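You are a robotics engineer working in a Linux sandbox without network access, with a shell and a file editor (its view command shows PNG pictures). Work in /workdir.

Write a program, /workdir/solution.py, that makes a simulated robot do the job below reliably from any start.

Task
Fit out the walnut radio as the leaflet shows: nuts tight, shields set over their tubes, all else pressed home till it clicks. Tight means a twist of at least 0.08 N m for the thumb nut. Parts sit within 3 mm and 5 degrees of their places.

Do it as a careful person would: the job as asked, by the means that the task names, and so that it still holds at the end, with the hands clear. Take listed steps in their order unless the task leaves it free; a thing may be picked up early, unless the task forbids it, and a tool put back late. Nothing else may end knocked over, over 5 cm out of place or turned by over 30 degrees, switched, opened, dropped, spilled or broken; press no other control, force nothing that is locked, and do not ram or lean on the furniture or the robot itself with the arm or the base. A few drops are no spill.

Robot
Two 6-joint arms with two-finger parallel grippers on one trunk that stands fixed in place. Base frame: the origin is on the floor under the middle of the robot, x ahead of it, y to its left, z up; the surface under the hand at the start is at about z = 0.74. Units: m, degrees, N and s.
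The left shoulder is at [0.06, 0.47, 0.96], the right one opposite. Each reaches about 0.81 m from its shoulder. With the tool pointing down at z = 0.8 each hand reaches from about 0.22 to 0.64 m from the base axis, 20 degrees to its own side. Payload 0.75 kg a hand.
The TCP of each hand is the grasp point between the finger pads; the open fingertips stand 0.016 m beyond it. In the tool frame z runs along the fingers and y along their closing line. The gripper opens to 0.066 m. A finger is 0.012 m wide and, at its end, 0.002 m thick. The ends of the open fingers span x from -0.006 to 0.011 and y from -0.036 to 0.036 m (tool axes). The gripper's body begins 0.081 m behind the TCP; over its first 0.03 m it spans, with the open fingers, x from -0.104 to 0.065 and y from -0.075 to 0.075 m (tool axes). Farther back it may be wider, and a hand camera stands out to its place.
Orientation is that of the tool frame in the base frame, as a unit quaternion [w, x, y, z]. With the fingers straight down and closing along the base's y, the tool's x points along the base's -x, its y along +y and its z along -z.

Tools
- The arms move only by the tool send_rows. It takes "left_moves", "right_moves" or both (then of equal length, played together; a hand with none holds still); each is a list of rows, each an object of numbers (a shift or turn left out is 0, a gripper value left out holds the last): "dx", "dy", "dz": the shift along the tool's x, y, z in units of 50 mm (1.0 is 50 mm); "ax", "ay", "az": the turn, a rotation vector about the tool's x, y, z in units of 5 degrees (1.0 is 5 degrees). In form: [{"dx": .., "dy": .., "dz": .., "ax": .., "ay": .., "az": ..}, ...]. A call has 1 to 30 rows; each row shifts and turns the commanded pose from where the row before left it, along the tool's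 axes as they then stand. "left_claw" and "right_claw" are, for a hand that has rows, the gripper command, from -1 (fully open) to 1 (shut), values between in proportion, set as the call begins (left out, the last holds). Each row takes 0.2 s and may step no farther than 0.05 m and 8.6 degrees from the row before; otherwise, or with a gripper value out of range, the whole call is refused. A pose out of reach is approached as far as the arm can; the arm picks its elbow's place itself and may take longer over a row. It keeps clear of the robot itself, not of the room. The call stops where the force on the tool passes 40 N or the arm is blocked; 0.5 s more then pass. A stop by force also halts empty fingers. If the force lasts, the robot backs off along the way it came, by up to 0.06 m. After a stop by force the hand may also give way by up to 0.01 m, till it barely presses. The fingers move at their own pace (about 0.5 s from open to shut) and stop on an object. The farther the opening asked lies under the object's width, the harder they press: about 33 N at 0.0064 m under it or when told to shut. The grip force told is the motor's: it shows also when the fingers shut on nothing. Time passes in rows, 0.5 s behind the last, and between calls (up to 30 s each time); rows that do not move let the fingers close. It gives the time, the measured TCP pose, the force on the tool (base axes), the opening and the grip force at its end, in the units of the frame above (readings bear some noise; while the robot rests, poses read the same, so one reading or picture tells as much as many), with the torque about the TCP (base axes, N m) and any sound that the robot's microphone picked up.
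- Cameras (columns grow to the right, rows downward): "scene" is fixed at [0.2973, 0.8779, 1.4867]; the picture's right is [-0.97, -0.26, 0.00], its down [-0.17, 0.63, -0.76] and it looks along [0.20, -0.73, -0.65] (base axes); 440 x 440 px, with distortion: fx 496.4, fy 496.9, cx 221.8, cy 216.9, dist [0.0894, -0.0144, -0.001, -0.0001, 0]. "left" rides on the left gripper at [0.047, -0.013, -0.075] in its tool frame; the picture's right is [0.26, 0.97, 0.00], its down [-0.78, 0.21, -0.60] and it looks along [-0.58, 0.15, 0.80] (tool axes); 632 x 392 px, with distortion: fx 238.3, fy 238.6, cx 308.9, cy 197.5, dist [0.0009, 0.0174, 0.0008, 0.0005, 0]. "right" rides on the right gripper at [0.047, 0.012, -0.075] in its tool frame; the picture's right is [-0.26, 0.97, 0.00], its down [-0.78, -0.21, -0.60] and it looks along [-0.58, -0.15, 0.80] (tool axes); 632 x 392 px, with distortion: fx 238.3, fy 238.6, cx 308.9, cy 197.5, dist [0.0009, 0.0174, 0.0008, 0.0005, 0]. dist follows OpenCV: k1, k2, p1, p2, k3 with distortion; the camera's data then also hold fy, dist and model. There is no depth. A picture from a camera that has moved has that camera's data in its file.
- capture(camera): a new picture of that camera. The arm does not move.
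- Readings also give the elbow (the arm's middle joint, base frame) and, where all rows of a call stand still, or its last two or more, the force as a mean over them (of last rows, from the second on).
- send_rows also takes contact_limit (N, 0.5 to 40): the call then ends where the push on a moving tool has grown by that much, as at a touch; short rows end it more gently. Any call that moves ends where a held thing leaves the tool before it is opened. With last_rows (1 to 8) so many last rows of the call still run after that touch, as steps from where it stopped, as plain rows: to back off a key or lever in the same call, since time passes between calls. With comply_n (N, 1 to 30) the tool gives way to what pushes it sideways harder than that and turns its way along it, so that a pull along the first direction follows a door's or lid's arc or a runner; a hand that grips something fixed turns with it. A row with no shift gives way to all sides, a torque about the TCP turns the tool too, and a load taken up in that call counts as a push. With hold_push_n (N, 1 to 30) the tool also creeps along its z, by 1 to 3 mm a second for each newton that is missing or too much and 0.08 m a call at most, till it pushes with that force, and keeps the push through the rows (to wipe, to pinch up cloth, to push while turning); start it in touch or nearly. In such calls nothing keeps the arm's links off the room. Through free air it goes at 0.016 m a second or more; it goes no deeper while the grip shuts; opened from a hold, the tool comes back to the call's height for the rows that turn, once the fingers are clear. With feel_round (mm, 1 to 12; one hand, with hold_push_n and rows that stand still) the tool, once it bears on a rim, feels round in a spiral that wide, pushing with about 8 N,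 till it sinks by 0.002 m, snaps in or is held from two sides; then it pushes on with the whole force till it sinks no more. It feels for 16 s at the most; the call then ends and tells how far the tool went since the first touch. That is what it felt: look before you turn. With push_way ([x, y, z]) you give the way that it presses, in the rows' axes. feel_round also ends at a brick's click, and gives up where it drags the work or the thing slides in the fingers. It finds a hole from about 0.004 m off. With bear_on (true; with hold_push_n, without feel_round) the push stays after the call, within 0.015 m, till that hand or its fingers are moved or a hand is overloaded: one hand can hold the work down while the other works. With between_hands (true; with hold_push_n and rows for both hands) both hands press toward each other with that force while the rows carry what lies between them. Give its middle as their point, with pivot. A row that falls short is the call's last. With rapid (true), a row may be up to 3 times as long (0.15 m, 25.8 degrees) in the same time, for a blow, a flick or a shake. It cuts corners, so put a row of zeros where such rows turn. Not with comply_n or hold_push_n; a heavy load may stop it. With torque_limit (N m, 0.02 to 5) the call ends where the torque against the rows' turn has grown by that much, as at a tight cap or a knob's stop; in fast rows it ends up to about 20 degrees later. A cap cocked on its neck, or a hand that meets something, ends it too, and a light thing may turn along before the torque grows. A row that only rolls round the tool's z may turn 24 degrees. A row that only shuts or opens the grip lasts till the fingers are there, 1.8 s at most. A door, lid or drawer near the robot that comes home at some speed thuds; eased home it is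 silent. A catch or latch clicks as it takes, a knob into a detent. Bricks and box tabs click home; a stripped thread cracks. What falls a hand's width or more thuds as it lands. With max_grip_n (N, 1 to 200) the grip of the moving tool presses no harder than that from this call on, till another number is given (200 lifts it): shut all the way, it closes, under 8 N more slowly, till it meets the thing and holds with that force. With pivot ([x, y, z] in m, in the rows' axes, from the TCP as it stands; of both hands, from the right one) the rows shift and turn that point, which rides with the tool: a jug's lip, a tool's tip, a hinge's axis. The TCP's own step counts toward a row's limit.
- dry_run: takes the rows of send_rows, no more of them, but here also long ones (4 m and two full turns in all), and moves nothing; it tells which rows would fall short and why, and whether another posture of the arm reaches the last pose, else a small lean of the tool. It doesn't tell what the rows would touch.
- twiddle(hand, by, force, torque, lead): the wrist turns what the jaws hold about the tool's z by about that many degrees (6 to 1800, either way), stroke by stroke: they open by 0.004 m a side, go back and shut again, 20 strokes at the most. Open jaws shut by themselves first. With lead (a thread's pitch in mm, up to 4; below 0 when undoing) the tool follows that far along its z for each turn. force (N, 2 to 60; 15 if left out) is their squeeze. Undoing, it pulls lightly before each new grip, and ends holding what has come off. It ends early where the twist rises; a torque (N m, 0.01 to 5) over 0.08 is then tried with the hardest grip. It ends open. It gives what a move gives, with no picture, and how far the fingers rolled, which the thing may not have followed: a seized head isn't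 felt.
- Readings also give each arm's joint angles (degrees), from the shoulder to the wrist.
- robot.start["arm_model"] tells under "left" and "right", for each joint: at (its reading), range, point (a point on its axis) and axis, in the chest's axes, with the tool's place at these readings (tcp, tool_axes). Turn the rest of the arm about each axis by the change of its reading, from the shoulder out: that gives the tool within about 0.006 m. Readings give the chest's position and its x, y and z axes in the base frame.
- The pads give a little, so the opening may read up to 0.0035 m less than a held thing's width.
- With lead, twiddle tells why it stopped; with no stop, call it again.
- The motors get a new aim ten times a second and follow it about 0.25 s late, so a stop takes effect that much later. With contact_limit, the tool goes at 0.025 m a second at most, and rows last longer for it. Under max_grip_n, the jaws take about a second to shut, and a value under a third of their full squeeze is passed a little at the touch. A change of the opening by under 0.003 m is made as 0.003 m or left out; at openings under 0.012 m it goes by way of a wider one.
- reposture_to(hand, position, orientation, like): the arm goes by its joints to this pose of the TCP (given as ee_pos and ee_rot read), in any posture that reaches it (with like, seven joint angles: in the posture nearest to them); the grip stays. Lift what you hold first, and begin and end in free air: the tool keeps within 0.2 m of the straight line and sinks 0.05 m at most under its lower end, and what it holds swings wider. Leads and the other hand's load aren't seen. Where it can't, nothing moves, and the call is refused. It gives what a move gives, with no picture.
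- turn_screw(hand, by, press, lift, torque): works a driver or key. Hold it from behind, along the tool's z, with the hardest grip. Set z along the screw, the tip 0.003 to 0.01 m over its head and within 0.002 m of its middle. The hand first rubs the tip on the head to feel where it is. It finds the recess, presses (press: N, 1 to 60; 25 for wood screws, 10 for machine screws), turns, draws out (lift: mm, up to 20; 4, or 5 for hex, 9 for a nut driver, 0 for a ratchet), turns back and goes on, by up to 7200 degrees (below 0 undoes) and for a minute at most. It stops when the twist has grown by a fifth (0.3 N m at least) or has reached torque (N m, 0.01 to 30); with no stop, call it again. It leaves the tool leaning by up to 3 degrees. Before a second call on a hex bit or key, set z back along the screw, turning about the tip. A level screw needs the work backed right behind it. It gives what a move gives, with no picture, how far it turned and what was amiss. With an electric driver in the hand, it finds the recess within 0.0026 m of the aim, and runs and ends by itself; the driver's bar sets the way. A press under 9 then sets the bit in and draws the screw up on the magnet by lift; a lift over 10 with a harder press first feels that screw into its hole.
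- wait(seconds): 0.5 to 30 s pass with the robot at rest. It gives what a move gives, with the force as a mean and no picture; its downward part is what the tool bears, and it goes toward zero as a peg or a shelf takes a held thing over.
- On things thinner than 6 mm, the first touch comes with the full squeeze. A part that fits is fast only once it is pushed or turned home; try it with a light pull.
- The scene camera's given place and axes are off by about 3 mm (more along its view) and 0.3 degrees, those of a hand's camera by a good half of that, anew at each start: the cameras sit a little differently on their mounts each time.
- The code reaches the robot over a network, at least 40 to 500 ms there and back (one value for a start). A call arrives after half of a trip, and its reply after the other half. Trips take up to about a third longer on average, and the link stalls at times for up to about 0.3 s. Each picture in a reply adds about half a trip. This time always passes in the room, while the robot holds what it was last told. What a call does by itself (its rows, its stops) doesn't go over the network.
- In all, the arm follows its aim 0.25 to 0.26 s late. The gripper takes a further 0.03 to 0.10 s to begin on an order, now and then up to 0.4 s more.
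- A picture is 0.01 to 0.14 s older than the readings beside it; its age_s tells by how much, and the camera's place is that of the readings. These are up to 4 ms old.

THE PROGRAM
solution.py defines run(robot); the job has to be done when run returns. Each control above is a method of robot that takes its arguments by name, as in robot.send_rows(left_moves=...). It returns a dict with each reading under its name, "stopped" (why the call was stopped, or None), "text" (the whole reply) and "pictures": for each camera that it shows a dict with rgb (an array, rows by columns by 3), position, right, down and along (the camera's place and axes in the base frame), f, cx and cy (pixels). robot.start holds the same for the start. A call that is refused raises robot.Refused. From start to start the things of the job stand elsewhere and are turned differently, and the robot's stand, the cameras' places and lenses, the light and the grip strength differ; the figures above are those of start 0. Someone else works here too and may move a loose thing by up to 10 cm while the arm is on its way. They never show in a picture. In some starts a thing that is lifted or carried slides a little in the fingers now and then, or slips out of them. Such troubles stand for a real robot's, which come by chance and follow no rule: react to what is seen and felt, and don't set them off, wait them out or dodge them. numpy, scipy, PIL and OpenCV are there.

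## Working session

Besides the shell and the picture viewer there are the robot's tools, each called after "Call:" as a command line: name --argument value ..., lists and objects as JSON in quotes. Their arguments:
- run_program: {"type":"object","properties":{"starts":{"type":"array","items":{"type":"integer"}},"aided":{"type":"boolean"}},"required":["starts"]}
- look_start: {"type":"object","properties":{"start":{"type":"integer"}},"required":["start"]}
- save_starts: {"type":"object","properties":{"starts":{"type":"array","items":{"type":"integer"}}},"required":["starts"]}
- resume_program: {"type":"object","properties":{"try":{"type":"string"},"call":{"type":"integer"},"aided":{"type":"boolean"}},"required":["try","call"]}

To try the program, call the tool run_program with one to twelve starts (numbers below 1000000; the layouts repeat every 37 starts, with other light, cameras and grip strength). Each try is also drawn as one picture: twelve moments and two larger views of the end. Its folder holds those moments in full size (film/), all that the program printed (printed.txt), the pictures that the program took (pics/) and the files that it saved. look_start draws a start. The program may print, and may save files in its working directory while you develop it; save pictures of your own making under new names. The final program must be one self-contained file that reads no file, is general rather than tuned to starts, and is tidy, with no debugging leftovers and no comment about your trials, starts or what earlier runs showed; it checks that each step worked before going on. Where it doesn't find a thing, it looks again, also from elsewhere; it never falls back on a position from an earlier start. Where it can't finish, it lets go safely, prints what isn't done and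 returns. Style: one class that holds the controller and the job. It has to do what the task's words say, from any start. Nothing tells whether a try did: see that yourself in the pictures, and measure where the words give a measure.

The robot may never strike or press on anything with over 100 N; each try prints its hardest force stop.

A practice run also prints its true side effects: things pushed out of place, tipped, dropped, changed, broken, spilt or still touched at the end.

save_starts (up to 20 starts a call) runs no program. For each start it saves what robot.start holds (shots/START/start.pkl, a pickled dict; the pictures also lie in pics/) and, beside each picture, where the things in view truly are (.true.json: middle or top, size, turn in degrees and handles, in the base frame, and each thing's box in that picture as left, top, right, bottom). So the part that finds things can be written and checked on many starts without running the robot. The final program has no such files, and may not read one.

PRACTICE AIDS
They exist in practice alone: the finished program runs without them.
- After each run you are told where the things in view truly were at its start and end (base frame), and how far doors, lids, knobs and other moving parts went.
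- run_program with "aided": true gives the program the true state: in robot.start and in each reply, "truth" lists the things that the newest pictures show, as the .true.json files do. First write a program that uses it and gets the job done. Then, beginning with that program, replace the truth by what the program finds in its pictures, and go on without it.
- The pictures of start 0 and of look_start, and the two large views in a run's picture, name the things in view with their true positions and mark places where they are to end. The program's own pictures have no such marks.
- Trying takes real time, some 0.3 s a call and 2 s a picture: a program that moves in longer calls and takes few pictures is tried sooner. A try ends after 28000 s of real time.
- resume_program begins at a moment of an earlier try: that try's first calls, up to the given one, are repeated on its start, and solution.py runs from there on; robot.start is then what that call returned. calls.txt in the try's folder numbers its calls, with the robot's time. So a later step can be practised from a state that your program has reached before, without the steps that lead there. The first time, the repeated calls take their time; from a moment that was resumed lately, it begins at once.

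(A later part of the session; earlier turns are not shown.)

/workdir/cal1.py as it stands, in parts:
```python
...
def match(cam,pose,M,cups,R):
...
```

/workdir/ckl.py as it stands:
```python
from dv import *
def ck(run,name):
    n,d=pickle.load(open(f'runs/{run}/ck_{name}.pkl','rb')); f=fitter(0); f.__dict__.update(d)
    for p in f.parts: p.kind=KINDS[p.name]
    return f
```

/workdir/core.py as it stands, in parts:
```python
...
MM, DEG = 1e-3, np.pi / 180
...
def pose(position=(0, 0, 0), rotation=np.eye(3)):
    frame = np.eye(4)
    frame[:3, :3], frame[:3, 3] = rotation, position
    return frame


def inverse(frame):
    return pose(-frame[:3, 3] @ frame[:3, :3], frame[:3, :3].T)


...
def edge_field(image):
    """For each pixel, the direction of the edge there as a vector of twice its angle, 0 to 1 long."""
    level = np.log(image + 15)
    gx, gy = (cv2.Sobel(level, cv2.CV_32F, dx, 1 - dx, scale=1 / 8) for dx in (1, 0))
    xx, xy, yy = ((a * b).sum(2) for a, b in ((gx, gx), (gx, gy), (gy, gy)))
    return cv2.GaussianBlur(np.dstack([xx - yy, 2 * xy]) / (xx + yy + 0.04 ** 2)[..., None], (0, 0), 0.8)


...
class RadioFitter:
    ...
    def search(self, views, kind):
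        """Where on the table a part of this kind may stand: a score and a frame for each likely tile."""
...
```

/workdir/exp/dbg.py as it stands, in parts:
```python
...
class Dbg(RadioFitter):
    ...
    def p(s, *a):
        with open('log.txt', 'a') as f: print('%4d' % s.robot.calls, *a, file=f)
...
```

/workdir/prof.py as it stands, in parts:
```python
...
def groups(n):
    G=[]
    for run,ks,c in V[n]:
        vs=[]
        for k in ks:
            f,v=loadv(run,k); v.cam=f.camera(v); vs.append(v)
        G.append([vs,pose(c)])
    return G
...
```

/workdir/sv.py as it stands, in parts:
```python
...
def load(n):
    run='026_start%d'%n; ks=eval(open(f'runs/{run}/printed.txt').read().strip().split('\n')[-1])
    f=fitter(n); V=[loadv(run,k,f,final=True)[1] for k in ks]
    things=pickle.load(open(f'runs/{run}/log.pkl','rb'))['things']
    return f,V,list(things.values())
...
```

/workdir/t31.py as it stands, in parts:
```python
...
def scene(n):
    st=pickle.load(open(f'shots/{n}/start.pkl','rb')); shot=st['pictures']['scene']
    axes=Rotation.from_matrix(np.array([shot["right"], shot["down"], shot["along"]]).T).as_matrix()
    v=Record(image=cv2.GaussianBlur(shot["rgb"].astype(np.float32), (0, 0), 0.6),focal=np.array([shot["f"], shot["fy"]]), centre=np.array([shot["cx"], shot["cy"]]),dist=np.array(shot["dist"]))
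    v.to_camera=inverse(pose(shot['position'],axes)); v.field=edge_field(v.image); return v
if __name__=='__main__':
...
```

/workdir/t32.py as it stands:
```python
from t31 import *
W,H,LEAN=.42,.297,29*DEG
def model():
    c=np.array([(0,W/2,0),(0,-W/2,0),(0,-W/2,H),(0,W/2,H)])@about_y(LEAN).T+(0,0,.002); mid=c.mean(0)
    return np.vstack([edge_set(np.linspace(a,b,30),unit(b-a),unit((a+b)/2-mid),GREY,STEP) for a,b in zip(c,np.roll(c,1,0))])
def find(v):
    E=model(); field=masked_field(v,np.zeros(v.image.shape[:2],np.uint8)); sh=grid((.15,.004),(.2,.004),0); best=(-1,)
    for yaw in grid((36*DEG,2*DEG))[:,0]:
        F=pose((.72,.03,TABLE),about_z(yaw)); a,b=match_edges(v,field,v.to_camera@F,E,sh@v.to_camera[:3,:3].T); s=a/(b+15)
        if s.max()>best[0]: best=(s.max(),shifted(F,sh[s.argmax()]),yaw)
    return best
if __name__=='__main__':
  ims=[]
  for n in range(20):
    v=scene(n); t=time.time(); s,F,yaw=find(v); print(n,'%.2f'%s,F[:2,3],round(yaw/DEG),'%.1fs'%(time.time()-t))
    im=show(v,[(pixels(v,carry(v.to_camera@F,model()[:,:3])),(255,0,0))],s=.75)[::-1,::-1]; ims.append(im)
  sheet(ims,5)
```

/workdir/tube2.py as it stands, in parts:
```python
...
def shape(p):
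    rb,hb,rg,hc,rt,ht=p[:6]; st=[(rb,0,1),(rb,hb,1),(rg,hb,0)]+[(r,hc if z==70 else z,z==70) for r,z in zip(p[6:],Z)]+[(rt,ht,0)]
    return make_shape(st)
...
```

View /workdir/v/a.png

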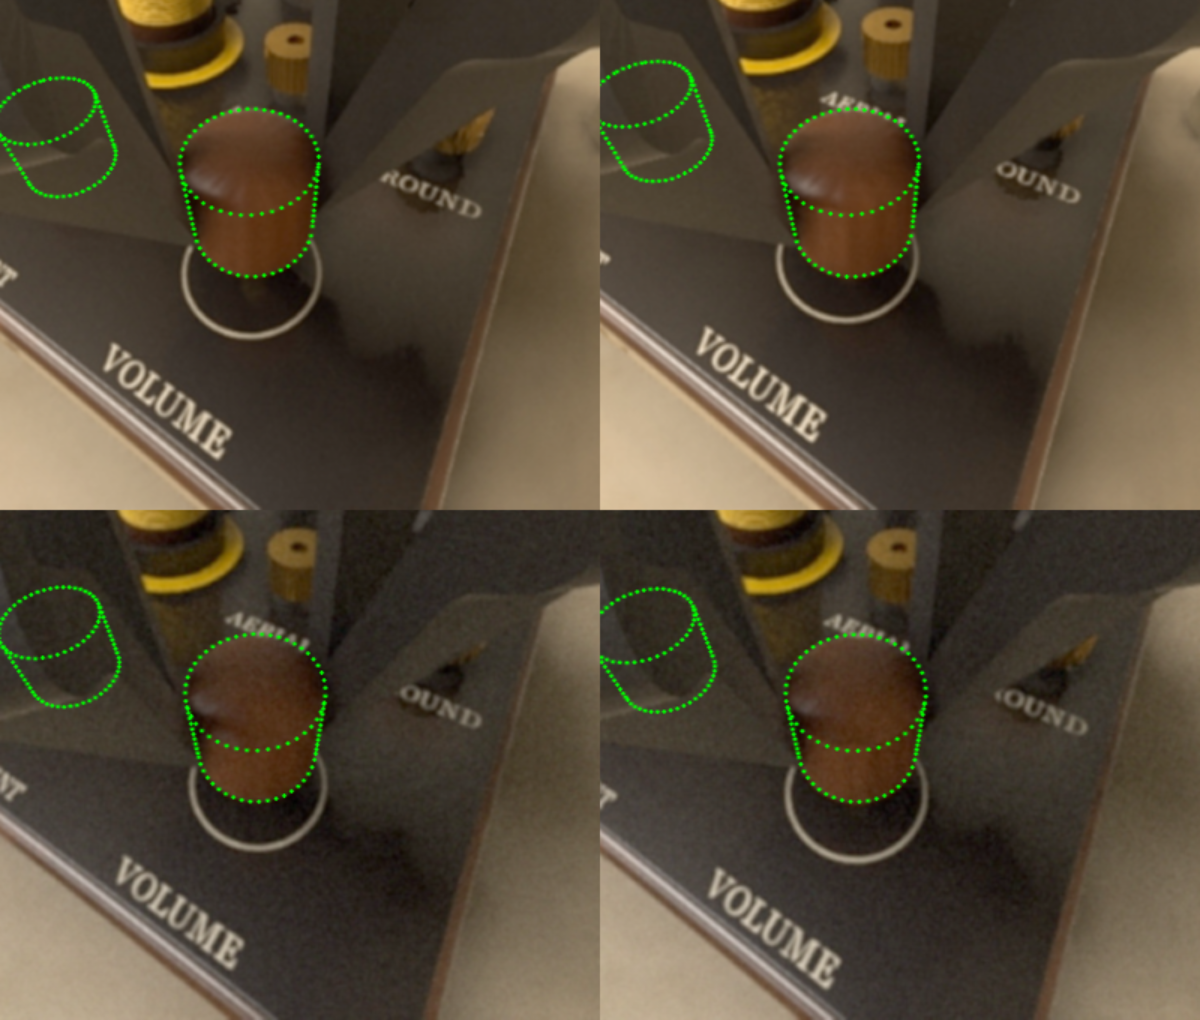

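```bash
cd /workdir && python3 - <<'E'
import glob,re
for f in sorted(glob.glob('runs/0[23]*/log.txt')):
    L=open(f).read().split('\n')
    for i,l in enumerate(L):
        m=re.search(r'## slid (v\d+) (.*) (-?\d+),(-?\d+),(-?\d+)',l)
        if m and abs(int(m.group(5)))>=6:
            w=re.findall(r'w(-?\d\.\d\d)',L[i-1]); 
            nxt=[re.findall(r'w(-?\d\.\d\d)',x) for x in L[i+1:i+30] if 'HELD' in x][:2]
            print(f[5:-8],m.groups(),w,nxt)
E
```

```text
034_start15 ('v176', 'dial', '-4', '7', '9') ['0.45', '0.87'] [['0.59', '0.85'], ['0.79', '0.79']]
034_start7 ('v72', 'tube', '-2', '0', '6') ['0.84', '0.95'] [['0.68', '0.79']]
034_start7 ('v195', 'knob', '0', '-1', '9') ['0.70', '1.00'] []
037_start1 ('v188', 'knob', '0', '-0', '6') ['0.77', '1.06'] [['1.15', '1.15'], ['0.82', '0.84']]
037_start1 ('v215', 'horn', '-1', '2', '-8') ['0.56', '0.90'] [['0.84', '1.03'], ['0.94', '1.04']]
037_start16 ('v193', 'horn', '1', '1', '14') ['0.18', '0.80'] [['0.55', '0.81'], ['0.64', '0.81']]
037_start37 ('v193', 'horn', '1', '-1', '-8') ['0.54', '0.95'] [['0.48', '0.82'], ['0.96', '1.01']]
037_start37 ('v194', 'horn', '1', '0', '-7') ['0.48', '0.82'] [['0.96', '1.01'], ['0.86', '0.87']]
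039_start38 ('v174', 'knob', '3', '5', '-26') ['0.76', '1.03'] [['1.01', '1.06'], ['1.24', '1.24']]
039_start43 ('v176', 'knob', '3', '5', '-21') ['0.65', '0.92'] [['0.97', '1.10'], ['1.21', '1.21']]
039_start43 ('v177', 'knob', '-5', '-2', '24') ['0.97', '1.10'] [['1.21', '1.21'], ['0.67', '0.75']]
039_start48 ('v165', 'knob', '1', '-1', '6') ['0.76', '1.08'] [['1.23', '1.23'], ['0.88', '0.91']]
039_start81 ('v209', 'horn', '-0', '0', '6') ['0.60', '1.05'] [['1.05', '1.14']]
```

```bash
cd /workdir && for s in 7 76; do echo == $s; grep -E " pads |drawn|blocked|STEP 1[45]|TROUBLE" runs/039_start$s/log.txt | awk '/STEP 1[45]/{f=1} f' | grep -v "## >>" | head -58 | cut -c1-90; done; grep -E "STEP 1[2-5]|TAKE" runs/039_start76/log.txt | tail -12; grep -B12 -A3 "drawn" runs/039_start76/log.txt | head -30 | cut -c1-140
```

```text
== 7
 615 STEP 14 knob (-64, -110) t=1540
 621  pads [-0.2 -0.2  9.3] F[14  0 -1] T0.03 w5.7 g33
 622  pads [-1.6  0.1  9.3] F[15  0 -2] T0.00 w5.7 g33
 623  pads [-2.1  0.   9.3] F[17  2 -1] T0.05 w5.7 g33
 624  pads [-4.2  0.4  9.4] F[16 -1  4] T0.05 w5.7 g33
 625  pads [-4.8  0.1  9.1] F[19 -1  0] T0.02 w5.7 g33
 626  pads [-9.4  2.4  9.4] F[16 -8  7] T-0.02 w5.7 g33
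 627  pads [-11.3   2.8   9.5] F[20 -2  1] T0.06 w5.7 g33
 628 >> stopped in row 3 (right hand): the arm was blocked; the commanded pose is now the 
 629  pads [-14.5   6.4   9.3] F[-2 -2  0] T0.06 w5.7 g33
 636 ## drawn [-8.9  0.7] -3.2
 642  pads [-0.6 -0.7 10.6] F[12 -1  2] T0.01 w5.7 g34
 643  pads [-0.6 -0.9 10.6] F[14 -3  2] T0.06 w5.7 g32
 644  pads [-0.6 -1.1 10.7] F[12 -8  9] T0.04 w5.7 g33
 645  pads [-0.6 -1.1 10.8] F[ 10 -12   6] T0.02 w5.7 g34
 646  pads [-0.6 -1.3 10.7] F[17 -7  9] T0.02 w5.7 g33
 647  pads [-0.6 -1.3 10.8] F[ 10 -16   6] T0.02 w5.7 g33
 648 >> stopped in row 3 (right hand): the arm was blocked; the commanded pose is now the 
 649  pads [-0.3  0.2 10.6] F[-3 -2  1] T-0.02 w5.7 g33
 656 ## drawn [-9.1  0.7] -3.3
 662  pads [-0.3 -0.6 10. ] F[16  2  0] T0.05 w5.7 g32
 663  pads [-0.2 -0.6 10.2] F[ 8 -8  3] T0.06 w5.7 g33
 664  pads [-0.3 -0.8 10.2] F[10 -9  2] T0.06 w5.7 g33
 665  pads [-0.3 -0.9 10.1] F[14 -8  4] T0.04 w5.7 g33
 666  pads [-0.3 -1.1 10.2] F[16 -6  6] T0.04 w5.7 g33
 667  pads [-0.6 -1.2 10.2] F[ 12 -12   4] T0.08 w5.7 g32
 668 >> stopped in row 3 (right hand): the arm was blocked; the commanded pose is now the 
 669  pads [-1.   1.2 10. ] F[-4 -4 -1] T0.03 w5.7 g33
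 676 ## drawn [-9.4  1.2] -3.4
 682  pads [-0.6 -0.8  8.3] F[12 -2 -1] T0.03 w5.7 g33
 683  pads [-0.7 -1.1  8.2] F[18  2  0] T0.01 w5.7 g33
 684  pads [-9.4  2.9  8.6] F[12 -4  0] T-0.03 w5.7 g34
 685  pads [-9.3  2.7  8.5] F[16 -1  1] T0.03 w5.7 g33
 686  pads [-9.5  2.7  8.6] F[14 -7  3] T-0.01 w5.7 g33
 687  pads [-20.    8.7   8.7] F[11 -7  0] T-0.02 w5.7 g33
 694 ## drawn [-20.6   6.8] -7.8
 700  pads [-0.2  0.   8.1] F[13 -1  0] T-0.01 w5.7 g33
 701  pads [-2.5  0.6  8.2] F[ 12   0 -10] T-0.04 w5.7 g33
 702  pads [-3.2  0.4  8. ] F[19  1  0] T-0.02 w5.7 g33
 703  pads [-7.3  2.1  8.3] F[  9 -12   1] T0.02 w5.7 g33
 704  pads [-7.4  2.1  8.1] F[17 -1 -1] T-0.03 w5.7 g33
 705  pads [-7.6  2.   8.1] F[18 -3  0] T0.08 w5.7 g34
 706  pads [-17.1   6.8   8.1] F[15 -5 -2] T0.01 w5.7 g33
 713 ## drawn [-31.1  11.7] -11.7
 762 STEP 15 driver (68, -125) t=1855
 807 ## TROUBLE 807 horn: stopped in row 21 (right hand): the held thing left th
 881 ## TROUBLE 881 horn: it isn't to be seen
 955 ## TROUBLE 955 horn: it isn't to be seen
1029 ## TROUBLE 1029 horn: it isn't to be seen
1103 ## TROUBLE 1103 horn: it isn't to be seen
1177 ## TROUBLE 1177 horn: it isn't to be seen
1251 ## TROUBLE 1251 horn: it isn't to be seen
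== 76
 630 STEP 14 knob (-64, -110) t=1512
 637  pads [-0.5 -0.1 10.4] F[15  2 -2] T-0.03 w5.7 g33
 638  pads [-0.5 -0.  10.4] F[17  3  0] T0.01 w5.7 g33
 639  pads [-0.7  0.1 10.4] F[16 -4  4] T0.04 w5.7 g33
 640  pads [-1.7  0.6 10.5] F[ 10 -10   1] T0.04 w5.7 g32
 641  pads [-1.8  0.8 10.5] F[14 -8  4] T0.07 w5.7 g33
 642  pads [-2.   0.9 10.5] F[20 -4  6] T0.03 w5.7 g33
 643  pads [-1.6  0.2 10.3] F[ 1 -1  0] T0.01 w5.7 g33
 644  pads [-1.7  0.3 10.3] F[ 0 -5  0] T-0.01 w5.7 g33
 645  pads [-1.7  0.4 10.3] F[ 6 -1  2] T-0.01 w5.7 g33
 646  pads [-1.7  0.4 10.3] F[ 7 -1  3] T0.03 w5.7 g33
 651 ## drawn [ 19.8 -14.5] 8.1
 659 ## TROUBLE 659 knob: something is in the way
 696  pads [-0.7 -0.1  9.9] F[15  2  2] T0.00 w5.7 g33
 697  pads [-0.9 -0.1  9.9] F[11 -3 -4] T0.01 w5.7 g33
 698  pads [-0.9 -0.   9.9] F[20  2  1] T0.00 w5.7 g33
 699  pads [-3.   0.2 10. ] F[17 -2  2] T0.03 w5.7 g33
 700  pads [-4.3  0.5 10.1] F[20 -1  1] T0.03 w5.7 g33
 701  pads [-5.5  1.1 10.2] F[22  1  3] T0.02 w5.7 g33
 702  pads [-8.2  1.7 10.3] F[22 -2  3] T-0.06 w5.7 g32
 703  pads [-8.5  1.8 10.2] F[19 -5  8] T-0.02 w5.7 g33
 704 >> stopped in row 3 (right hand): the arm was blocked; the commanded pose is now the 
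 705  pads [-8.2  1.2  9.7] F[1 1 2] T-0.05 w5.7 g33
 712 ## drawn [ 14.7 -15.4] 6.4
 720  pads [0.1 1.3 9.5] F[21  6 -2] T0.04 w5.7 g33
 721  pads [-2.1  1.6  9.7] F[18  3  0] T0.01 w5.7 g33
 722  pads [-5.4  2.2  9.5] F[21  4  0] T0.01 w5.7 g33
 723  pads [-6.4  2.3  9.5] F[20  3  0] T0.00 w5.7 g33
 724  pads [-7.7  3.   9.4] F[22  4  0] T0.07 w5.7 g33
 725  pads [-13.    4.    9.5] F[19  0  0] T0.02 w5.7 g33
 732 ## drawn [  5.5 -16.4] 3.4
 738  pads [-0.5  0.1 10.9] F[12 -1  1] T-0.03 w5.7 g33
 739  pads [-0.5  0.2 11. ] F[16  0  2] T0.10 w5.7 g33
 740  pads [-0.7  0.2 10.9] F[15 -3  1] T0.01 w5.7 g32
 741  pads [-0.8  0.4 10.8] F[19 -3  9] T0.05 w5.7 g33
 742  pads [-0.9  0.4 10.9] F[15 -6  4] T0.08 w5.7 g33
 743  pads [-1.   0.5 10.9] F[19 -5  8] T-0.02 w5.7 g33
 744 >> stopped in row 3 (right hand): the arm was blocked; the commanded pose is now the 
 745  pads [-0.6 -0.2 10.6] F[4 3 4] T0.00 w5.7 g33
 752 ## drawn [  5.  -16.4] 3.3
 758  pads [-0.3  1.1 10.5] F[18  4  1] T0.00 w5.7 g32
 759  pads [-2.9  1.6 10.2] F[14  0  0] T0.05 w5.7 g33
 760  pads [-3.3  1.8 10.2] F[18  1  2] T0.02 w5.7 g33
 761  pads [-3.5  1.8 10.4] F[19  2  0] T0.02 w5.7 g33
 762  pads [-3.7  2.  10.3] F[19 -1  8] T-0.01 w5.7 g33
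 763  pads [-3.8  2.  10.3] F[17 -4  4] T0.09 w5.7 g33
 764  pads [-3.8  1.9 10.5] F[18 -5  6] T-0.01 w5.7 g33
 765 >> stopped in row 3 (right hand): the arm was blocked; the commanded pose is now the 
 766  pads [-3.9  1.7 10. ] F[4 3 4] T0.04 w5.7 g34
 773 ## drawn [  2.5 -16.6] 2.5
 780  pads [-0.4  0.3  9. ] F[15  2 -6] T0.02 w5.7 g33
 781  pads [-4.2  1.1  8.9] F[15  0 -1] T0.02 w5.7 g33
 782  pads [-5.9  1.4  9.2] F[20  5  0] T-0.02 w5.7 g33
 783  pads [-6.   1.5  9.1] F[16 -1  2] T0.01 w5.7 g32
 784  pads [-7.5  2.   9.1] F[12 -6  4] T-0.05 w5.7 g33
 785  pads [-10.9   3.2   9.1] F[16 -4  2] T-0.03 w5.7 g33
 786  pads [-12.2   3.7   9.2] F[20 -1 -1] T0.00 w5.7 g33
 793 ## drawn [ -4.3 -16.5] 0.0
 461 TAKE green coil left [453. 475. 740.] cost 4.2 tilt 12 swing 0 rise 0
 492 TAKE red coil left [567. 481. 740.] cost 4.0 tilt 16 swing 0 rise 0
 526 TAKE dial right [ 378. -203.  740.] cost 4.0 tilt 44 swing -45 rise 0
 563 STEP 12 dial (-64, 40) t=1388
 563 TAKE dial right [ 384. -305.  740.] cost 2.7 tilt 28 swing -60 rise 0
 599 STEP 13 knob (-64, -45) t=1456
 599 TAKE knob right [ 468. -263.  740.] cost 0.4 tilt 8 swing 0 rise 0
 630 STEP 14 knob (-64, -110) t=1512
1010 TAKE knob right [645. -86. 740.] cost 10.3 tilt 36 swing 0 rise 0
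1047 STEP 15 driver (68, -125) t=2429
1047 TAKE driver right [ 603. -188.  740.] cost 0.6 tilt 16 swing 0 rise 0
1078 TAKE horn right [ 729. -266.  746.] cost 11.8 tilt 64 swing -30 rise 0
 635  settled in 2 [1.2 0.9 1.6] [-0.3 -0.5  1. ]
 637  pads [-0.5 -0.1 10.4] F[15  2 -2] T-0.03 w5.7 g33
 638  pads [-0.5 -0.  10.4] F[17  3  0] T0.01 w5.7 g33
 639  pads [-0.7  0.1 10.4] F[16 -4  4] T0.04 w5.7 g33
 640  pads [-1.7  0.6 10.5] F[ 10 -10   1] T0.04 w5.7 g32
 641  pads [-1.8  0.8 10.5] F[14 -8  4] T0.07 w5.7 g33
 642  pads [-2.   0.9 10.5] F[20 -4  6] T0.03 w5.7 g33
 643  pads [-1.6  0.2 10.3] F[ 1 -1  0] T0.01 w5.7 g33
 644  pads [-1.7  0.3 10.3] F[ 0 -5  0] T-0.01 w5.7 g33
 645  pads [-1.7  0.4 10.3] F[ 6 -1  2] T-0.01 w5.7 g33
 646  pads [-1.7  0.4 10.3] F[ 7 -1  3] T0.03 w5.7 g33
 651  panel v169 True 0.88 n311 tool shift [ 0.1 -0.7  0.1]
 651 ## drawn [ 19.8 -14.5] 8.1
 653  panel v170 True 0.68 n85 tool shift [ 1.5 -0.1 -0. ]
 655    dq [-643   -5 -133 -194   -2   -9] [123  81  78  40  16  29]
 656    dq [-610   26 -116 -180  -18   -6] [148  68  98  47  20  30]
--
 698  pads [-0.9 -0.   9.9] F[20  2  1] T0.00 w5.7 g33
 699  pads [-3.   0.2 10. ] F[17 -2  2] T0.03 w5.7 g33
 700  pads [-4.3  0.5 10.1] F[20 -1  1] T0.03 w5.7 g33
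 701  pads [-5.5  1.1 10.2] F[22  1  3] T0.02 w5.7 g33
 702  pads [-8.2  1.7 10.3] F[22 -2  3] T-0.06 w5.7 g32
 703  pads [-8.5  1.8 10.2] F[19 -5  8] T-0.02 w5.7 g33
 704 >> stopped in row 3 (right hand): the arm was blocked; the commanded pose is now the measured one
 704 ## >> 704 stopped in row 3 (right hand): the arm was blocked; the comm
 705  anchor [ 0.1 -0.  -0. ] [-15  25  15   5  -5  -7]
 705  pads [-8.2  1.2  9.7] F[1 1 2] T-0.05 w5.7 g33
 710  panel v186 False 0.15 n60 tool shift [0. 0. 0.]
 712  panel v187 True 0.97 n225 tool shift [ 0.2  2.1 -0. ]
 712 ## drawn [ 14.7 -15.4] 6.4
```

```bash
cd /workdir && grep -rh "joints allow" runs/*/printed.txt runs/*/log.txt 2>/dev/null | sed 's/[0-9.]\+/N/g' | cut -c1-330 | sort | uniq -c | sort -rn | head; grep -rh ">>" runs/0[23]*/log.txt | grep -v "##" | sed 's/[0-9.]\+/N/g' | cut -c1-150 | sort | uniq -c | sort -rn | head -20; sed -n 636,650p runs/039_start76/calls.txt; grep -A14 " 646  pads" runs/039_start76/log.txt | cut -c1-120
```

```text
    106    >> left joints allow a turn about the tool's z of: [N, -N] {"left joints allow a turn about the tool's z of": [N, -N]}
     36    >> right joints allow a turn about the tool's z of: [N, -N] | stops so far: N, the hardest at N N {"right joints allow a turn about the tool's z of": [N, -N], 'stops so far': 'N, the hardest at N N'}
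     35    >> right joints allow a turn about the tool's z of: [N, -N] {"right joints allow a turn about the tool's z of": [N, -N]}
      3 left joints allow a turn about the tool's z of: [N, -N]
      2    >> right joints allow a turn about the tool's z of: [N, -N] | stops so far: N, the hardest at N N | stopped in row N (right hand): the force on the tool passed its limit at N N (the readings are from after the stop); the commanded pose is now the measured one {'stopped': 'stopped in row N (right hand): the force on the tool p
      1 dict_keys(['stopped', 'text', 't', 'left_ee_pos', 'left_ee_rot', 'left_ft_force', 'left_wrist_torque', 'left_gripper_width', 'left_finger_force', 'left_joint angles', 'left_elbow', 'right_ee_pos', 'right_ee_rot', 'right_ft_force', 'right_wrist_torque', 'right_gripper_width', 'right_finger_force', 'right_joint angles', 'right_elb
      1    >> right hand out of reach, approached as far as the arm can: row N (row N: the arm is stretched; short by N m and N degrees) | right joints allow a turn about the tool's z of: [N, -N] {'right hand out of reach, approached as far as the arm can': 'row N (row N: the arm is stretched; short by N m and N degrees)', "right joints
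      1    >> left joints allow a turn about the tool's z of: [N, -N] | heard: snap {"left joints allow a turn about the tool's z of": [N, -N], 'heard': 'snap'}
      1    >> left joints allow a turn about the tool's z of: [N, -N] | heard: pop {"left joints allow a turn about the tool's z of": [N, -N], 'heard': 'pop'}
    608  N >> heard: snap
    252  N >> stopped in row N (right hand): the torque grew by the amount asked; the commanded pose is now the measured one
     21  N >> heard: pop
     17  N >> stopped in row N (right hand): the arm was blocked; the commanded pose is now the measured one
     11  N >> stopped in row N (right hand): the held thing left the tool; the commanded pose is now the measured one
      6  N >> stopped in row N (left hand): the torque grew by the amount asked; the commanded pose is now the measured one
      3 N >> heard: snap
      1 N >> stopped in row N (right hand): the arm was blocked; the commanded pose is now the measured one
      1  N >> stopped in row N (right hand): the force on the tool passed its limit at N N (the readings are from after the stop); the commanded pose is now t
      1  N >> stopped in row N (right hand): the force on the tool passed its limit at N N (the readings are from after the stop); the commande
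      1  N >> stopped in row N (right hand): the force on the tool passed its limit at N N (the readings are from after the stop); the command
      1  N >> stopped in row N (left hand): the force on the tool passed its limit at N N (the readings are from after the stop); the commanded pose is now th
      1  N >> heard: thud | stopped in row N (right hand): the held thing left the tool; the commanded pose is now the measured one
636 1524.3 s send_rows
637 1525.5 s send_rows
638 1526.8 s send_rows
639 1528.2 s send_rows
640 1529.4 s send_rows
641 1530.9 s send_rows
642 1532.2 s send_rows
643 1534.0 s send_rows
644 1535.3 s send_rows
645 1536.6 s send_rows
646 1537.9 s send_rows
647 1540.2 s send_rows
648 1541.7 s send_rows
649 1546.6 s send_rows
650 1549.9 s send_rows
 646  pads [-1.7  0.4 10.3] F[ 7 -1  3] T0.03 w5.7 g33
 651  panel v169 True 0.88 n311 tool shift [ 0.1 -0.7  0.1]
 651 ## drawn [ 19.8 -14.5] 8.1
 653  panel v170 True 0.68 n85 tool shift [ 1.5 -0.1 -0. ]
 655    dq [-643   -5 -133 -194   -2   -9] [123  81  78  40  16  29]
 656    dq [-610   26 -116 -180  -18   -6] [148  68  98  47  20  30]
 657    dq [-582    3  -66 -176   13    4] [160  67 118  55  17  30]
 658    dq [-586   -3  -82 -140   10  -28] [160  68 138  62  15  34]
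 659    dq [-588    8  -37 -150  -11  -11] [160  64 153  70  17  36]
 659  settled in 5 [ 49.1 -46.3   7.2] [ 46.  -44.1   3.3] [ 41.8 -43.9   3.1] [ 42.2 -42.5   4.4] [ 40.9 -44.2   1.1]
 659 ## TROUBLE 659 knob: something is in the way
 660  anchor [0.3 0.2 0.2] [0 0 0 0 0 0]
 662  panel v171 False 0.17 n57 tool shift [0. 0. 0.]
 664  panel v172 True 1.00 n203 tool shift [ 2.3 -0.4 -0.1]
 689  search driver 0.31(0.606,-0.194) 0.19(0.726,0.169) 0.16(0.792,-0.311) 0.16(0.702,0.202)
```

```bash
cd /workdir && python3 - <<'E'
import glob,re,collections
c=collections.Counter()
for f in sorted(glob.glob('runs/03[4-9]*/log.txt')):
    big=[]
    for l in open(f):
        m=re.match(r'\s*(\d+)\s+dq \[([^\]]*)\]',l)
        if m:
            q=[abs(int(x)) for x in m.group(2).split()]; c[min(max(q)//25,12)]+=1
            if max(q)>150: big.append((m.group(1),q))
    if big: print(f,big[:3])
print(sorted(c.items()))
E
cat pl2.py | head -40
```

```text
runs/036_start12/log.txt [('727', [1, 14, 23, 128, 1, 158])]
runs/039_start41/log.txt [('688', [5, 24, 5, 143, 5, 153])]
runs/039_start76/log.txt [('655', [643, 5, 133, 194, 2, 9]), ('656', [610, 26, 116, 180, 18, 6]), ('657', [582, 3, 66, 176, 13, 4])]
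[(0, 1083), (1, 1698), (2, 470), (3, 91), (4, 19), (5, 4), (6, 2), (12, 5)]
from ckl import *
import sys
def sim(f):
    out=[]
    for name,at in STEPS:
        parts=[p for p in f.parts if p.name==name and p.seat is None]; k=KINDS[name]; goal=f.place(at,k.home)
        p=f.plan_carry(parts,goal); t=''
        if p.cost>12 and not k.bent:
            r=f.plan_relay(parts,goal)
            if r.cost+3<p.cost: p=r; t='r'
        if p.cost<np.inf: out.append('%s%s%s%.0f/%.0f'%(name[0],p.hold.hand[0].upper(),t,p.cost,p.hold.tilt/DEG)); part=p.part
        else: out.append(name[0]+'--'); part=parts[0]
        f.seat(part,at,k.home)
    return ' '.join(out)
if __name__=='__main__':
    for run in sys.argv[1:]: print(run,sim(ck(run,'00')),flush=True)
```

```bash
cd /workdir && ls runs/039_start43/pics | head -5; ls runs/039_start43/pics | wc -l; cat > t35.py <<'E'
from t32 import *
import os
def filmview(run,k,n):
    v=scene(n%37); im=cv2.imread(glob.glob(f'runs/{run}/film/{k:02d}_*')[0])[...,::-1]
    w=im.shape[1]; h=im.shape[0]; im=cv2.resize(im[:,(w-h)//2:(w+h)//2],(440,440),interpolation=cv2.INTER_AREA)
    v.image=cv2.GaussianBlur(im.astype(np.float32),(0,0),.6); v.field=edge_field(v.image); return v
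for run in sys.argv[1:] if (sys:=__import__('sys')) else ():
    n=int(run.split('start')[1]); r=[find(filmview(run,k,n)) for k in (0,11)]
    print(run,*['%.2f %s %.0f |'%(s,F[:2,3],y/DEG) for s,F,y in r],flush=True)
E
python3 t35.py 039_start43 039_start7 039_start45 039_start2 039_start38 039_start49
```

```text
000_left.json
000_left.png
000_right.json
000_right.png
000_scene.json
546
039_start43 0.35 [0.656 0.086] -12 | 0.25 [0.748 0.21 ] -8 |
039_start7 0.59 [0.712 0.026] 2 | 0.49 [0.712 0.026] 2 |
039_start45 0.50 [0.7   0.086] -16 | 0.47 [0.7   0.086] -16 |
039_start2 0.65 [0.704 0.046] 4 | 0.60 [0.708 0.046] 4 |
039_start38 0.45 [0.712 0.194] 2 | 0.46 [0.712 0.194] 2 |
039_start49 0.41 [0.664 0.006] -36 | 0.34 [0.656 0.022] -36 |
```

```bash
cd /workdir && cat > t35.py <<'E'
from t32 import *
import sys
def filmview(run,k):
    shot=json.load(open(f'runs/{run}/pics/000_scene.json')); 
    axes=Rotation.from_matrix(np.array([shot["right"], shot["down"], shot["along"]]).T).as_matrix()
    im=cv2.imread(glob.glob(f'runs/{run}/film/{k:02d}_*')[0])[...,::-1]
    w=im.shape[1]; h=im.shape[0]; im=cv2.resize(im[:,(w-h)//2:(w+h)//2],(440,440),interpolation=cv2.INTER_AREA)
    v=Record(image=cv2.GaussianBlur(im.astype(np.float32), (0, 0), 0.6),focal=np.array([shot["f"], shot["fy"]]), centre=np.array([shot["cx"], shot["cy"]]),dist=np.array(shot["dist"]))
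    v.to_camera=inverse(pose(shot['position'],axes)); v.field=edge_field(v.image); return v
def job(run):
    r=[find(filmview(run,k)) for k in (0,11)]
    return run+' '+' '.join('%.2f %s %.0f |'%(s,F[:2,3],y/DEG) for s,F,y in r)+' moved %.0f mm'%(np.linalg.norm(r[0][1][:2,3]-r[1][1][:2,3])*1e3)
from multiprocessing import Pool
cv2.setNumThreads(1)
for t in Pool(4).map(job,[p[5:] for p in sorted(glob.glob('runs/03[679]_*'))]): print(t)
E
nproc; python3 t35.py
```

```text
2
036_start10 0.68 [0.732 0.066] -6 | 0.67 [0.732 0.066] -6 | moved 0 mm
036_start11 0.67 [0.712 0.042] -6 | 0.62 [0.712 0.042] -6 | moved 0 mm
036_start12 0.73 [0.736 0.094] -6 | 0.73 [0.736 0.094] -6 | moved 0 mm
036_start13 0.61 [0.728 0.038] 0 | 0.48 [0.732 0.038] 0 | moved 4 mm
036_start16 0.70 [0.684 0.158] -2 | 0.52 [0.688 0.162] -2 | moved 6 mm
036_start17 0.69 [0.684 0.058] 2 | 0.51 [0.688 0.054] 2 | moved 6 mm
036_start6 0.66 [0.7   0.078] 0 | 0.58 [0.704 0.074] 0 | moved 6 mm
036_start9 0.63 [0.704 0.202] -4 | 0.56 [0.704 0.202] -4 | moved 0 mm
037_start1 0.67 [0.724 0.15 ] -4 | 0.67 [0.72 0.15] -4 | moved 4 mm
037_start16 0.70 [0.684 0.158] -2 | 0.51 [0.688 0.162] -2 | moved 6 mm
037_start18 0.67 [0.716 0.186] -6 | 0.65 [0.716 0.182] -4 | moved 4 mm
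037_start19 0.67 [0.724 0.046] 12 | 0.63 [0.724 0.046] 12 | moved 0 mm
037_start37 0.65 [0.748 0.038] -4 | 0.65 [0.748 0.038] -4 | moved 0 mm
037_start39 0.63 [0.696 0.046] 4 | 0.67 [0.696 0.046] 4 | moved 0 mm
037_start40 0.49 [0.732 0.03 ] 8 | 0.50 [0.732 0.03 ] 8 | moved 0 mm
037_start44 0.64 [0.704 0.058] 6 | 0.64 [0.704 0.058] 6 | moved 0 mm
037_start47 0.66 [0.724 0.074] -6 | 0.63 [0.724 0.074] -6 | moved 0 mm
037_start51 0.70 [ 0.756 -0.018] -2 | 0.70 [ 0.756 -0.018] -2 | moved 0 mm
037_start52 0.60 [0.76 0.15] -4 | 0.44 [0.76 0.15] -4 | moved 0 mm
037_start53 0.67 [0.68  0.162] -2 | 0.61 [0.684 0.162] -2 | moved 4 mm
039_start2 0.65 [0.704 0.046] 4 | 0.60 [0.708 0.046] 4 | moved 4 mm
039_start38 0.68 [0.72 0.15] -4 | 0.67 [0.72 0.15] -4 | moved 0 mm
039_start41 0.69 [0.7   0.118] 0 | 0.58 [0.7   0.118] 0 | moved 0 mm
039_start42 0.63 [0.744 0.03 ] -6 | 0.52 [0.744 0.03 ] -6 | moved 0 mm
039_start43 0.66 [0.676 0.086] 2 | 0.25 [0.792 0.182] -16 | moved 151 mm
039_start45 0.59 [0.708 0.09 ] -8 | 0.60 [0.708 0.09 ] -8 | moved 0 mm
039_start46 0.55 [0.704 0.186] -4 | 0.43 [0.704 0.19 ] -4 | moved 4 mm
039_start48 0.68 [0.7   0.046] -6 | 0.51 [0.7   0.046] -4 | moved 0 mm
039_start49 0.71 [0.736 0.09 ] -6 | 0.61 [0.736 0.09 ] -6 | moved 0 mm
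039_start7 0.59 [0.712 0.026] 2 | 0.49 [0.712 0.026] 2 | moved 0 mm
039_start76 0.62 [0.708 0.026] 2 | 0.57 [0.704 0.03 ] 2 | moved 6 mm
039_start81 0.66 [0.696 0.046] 6 | 0.66 [0.696 0.046] 6 | moved 0 mm
```

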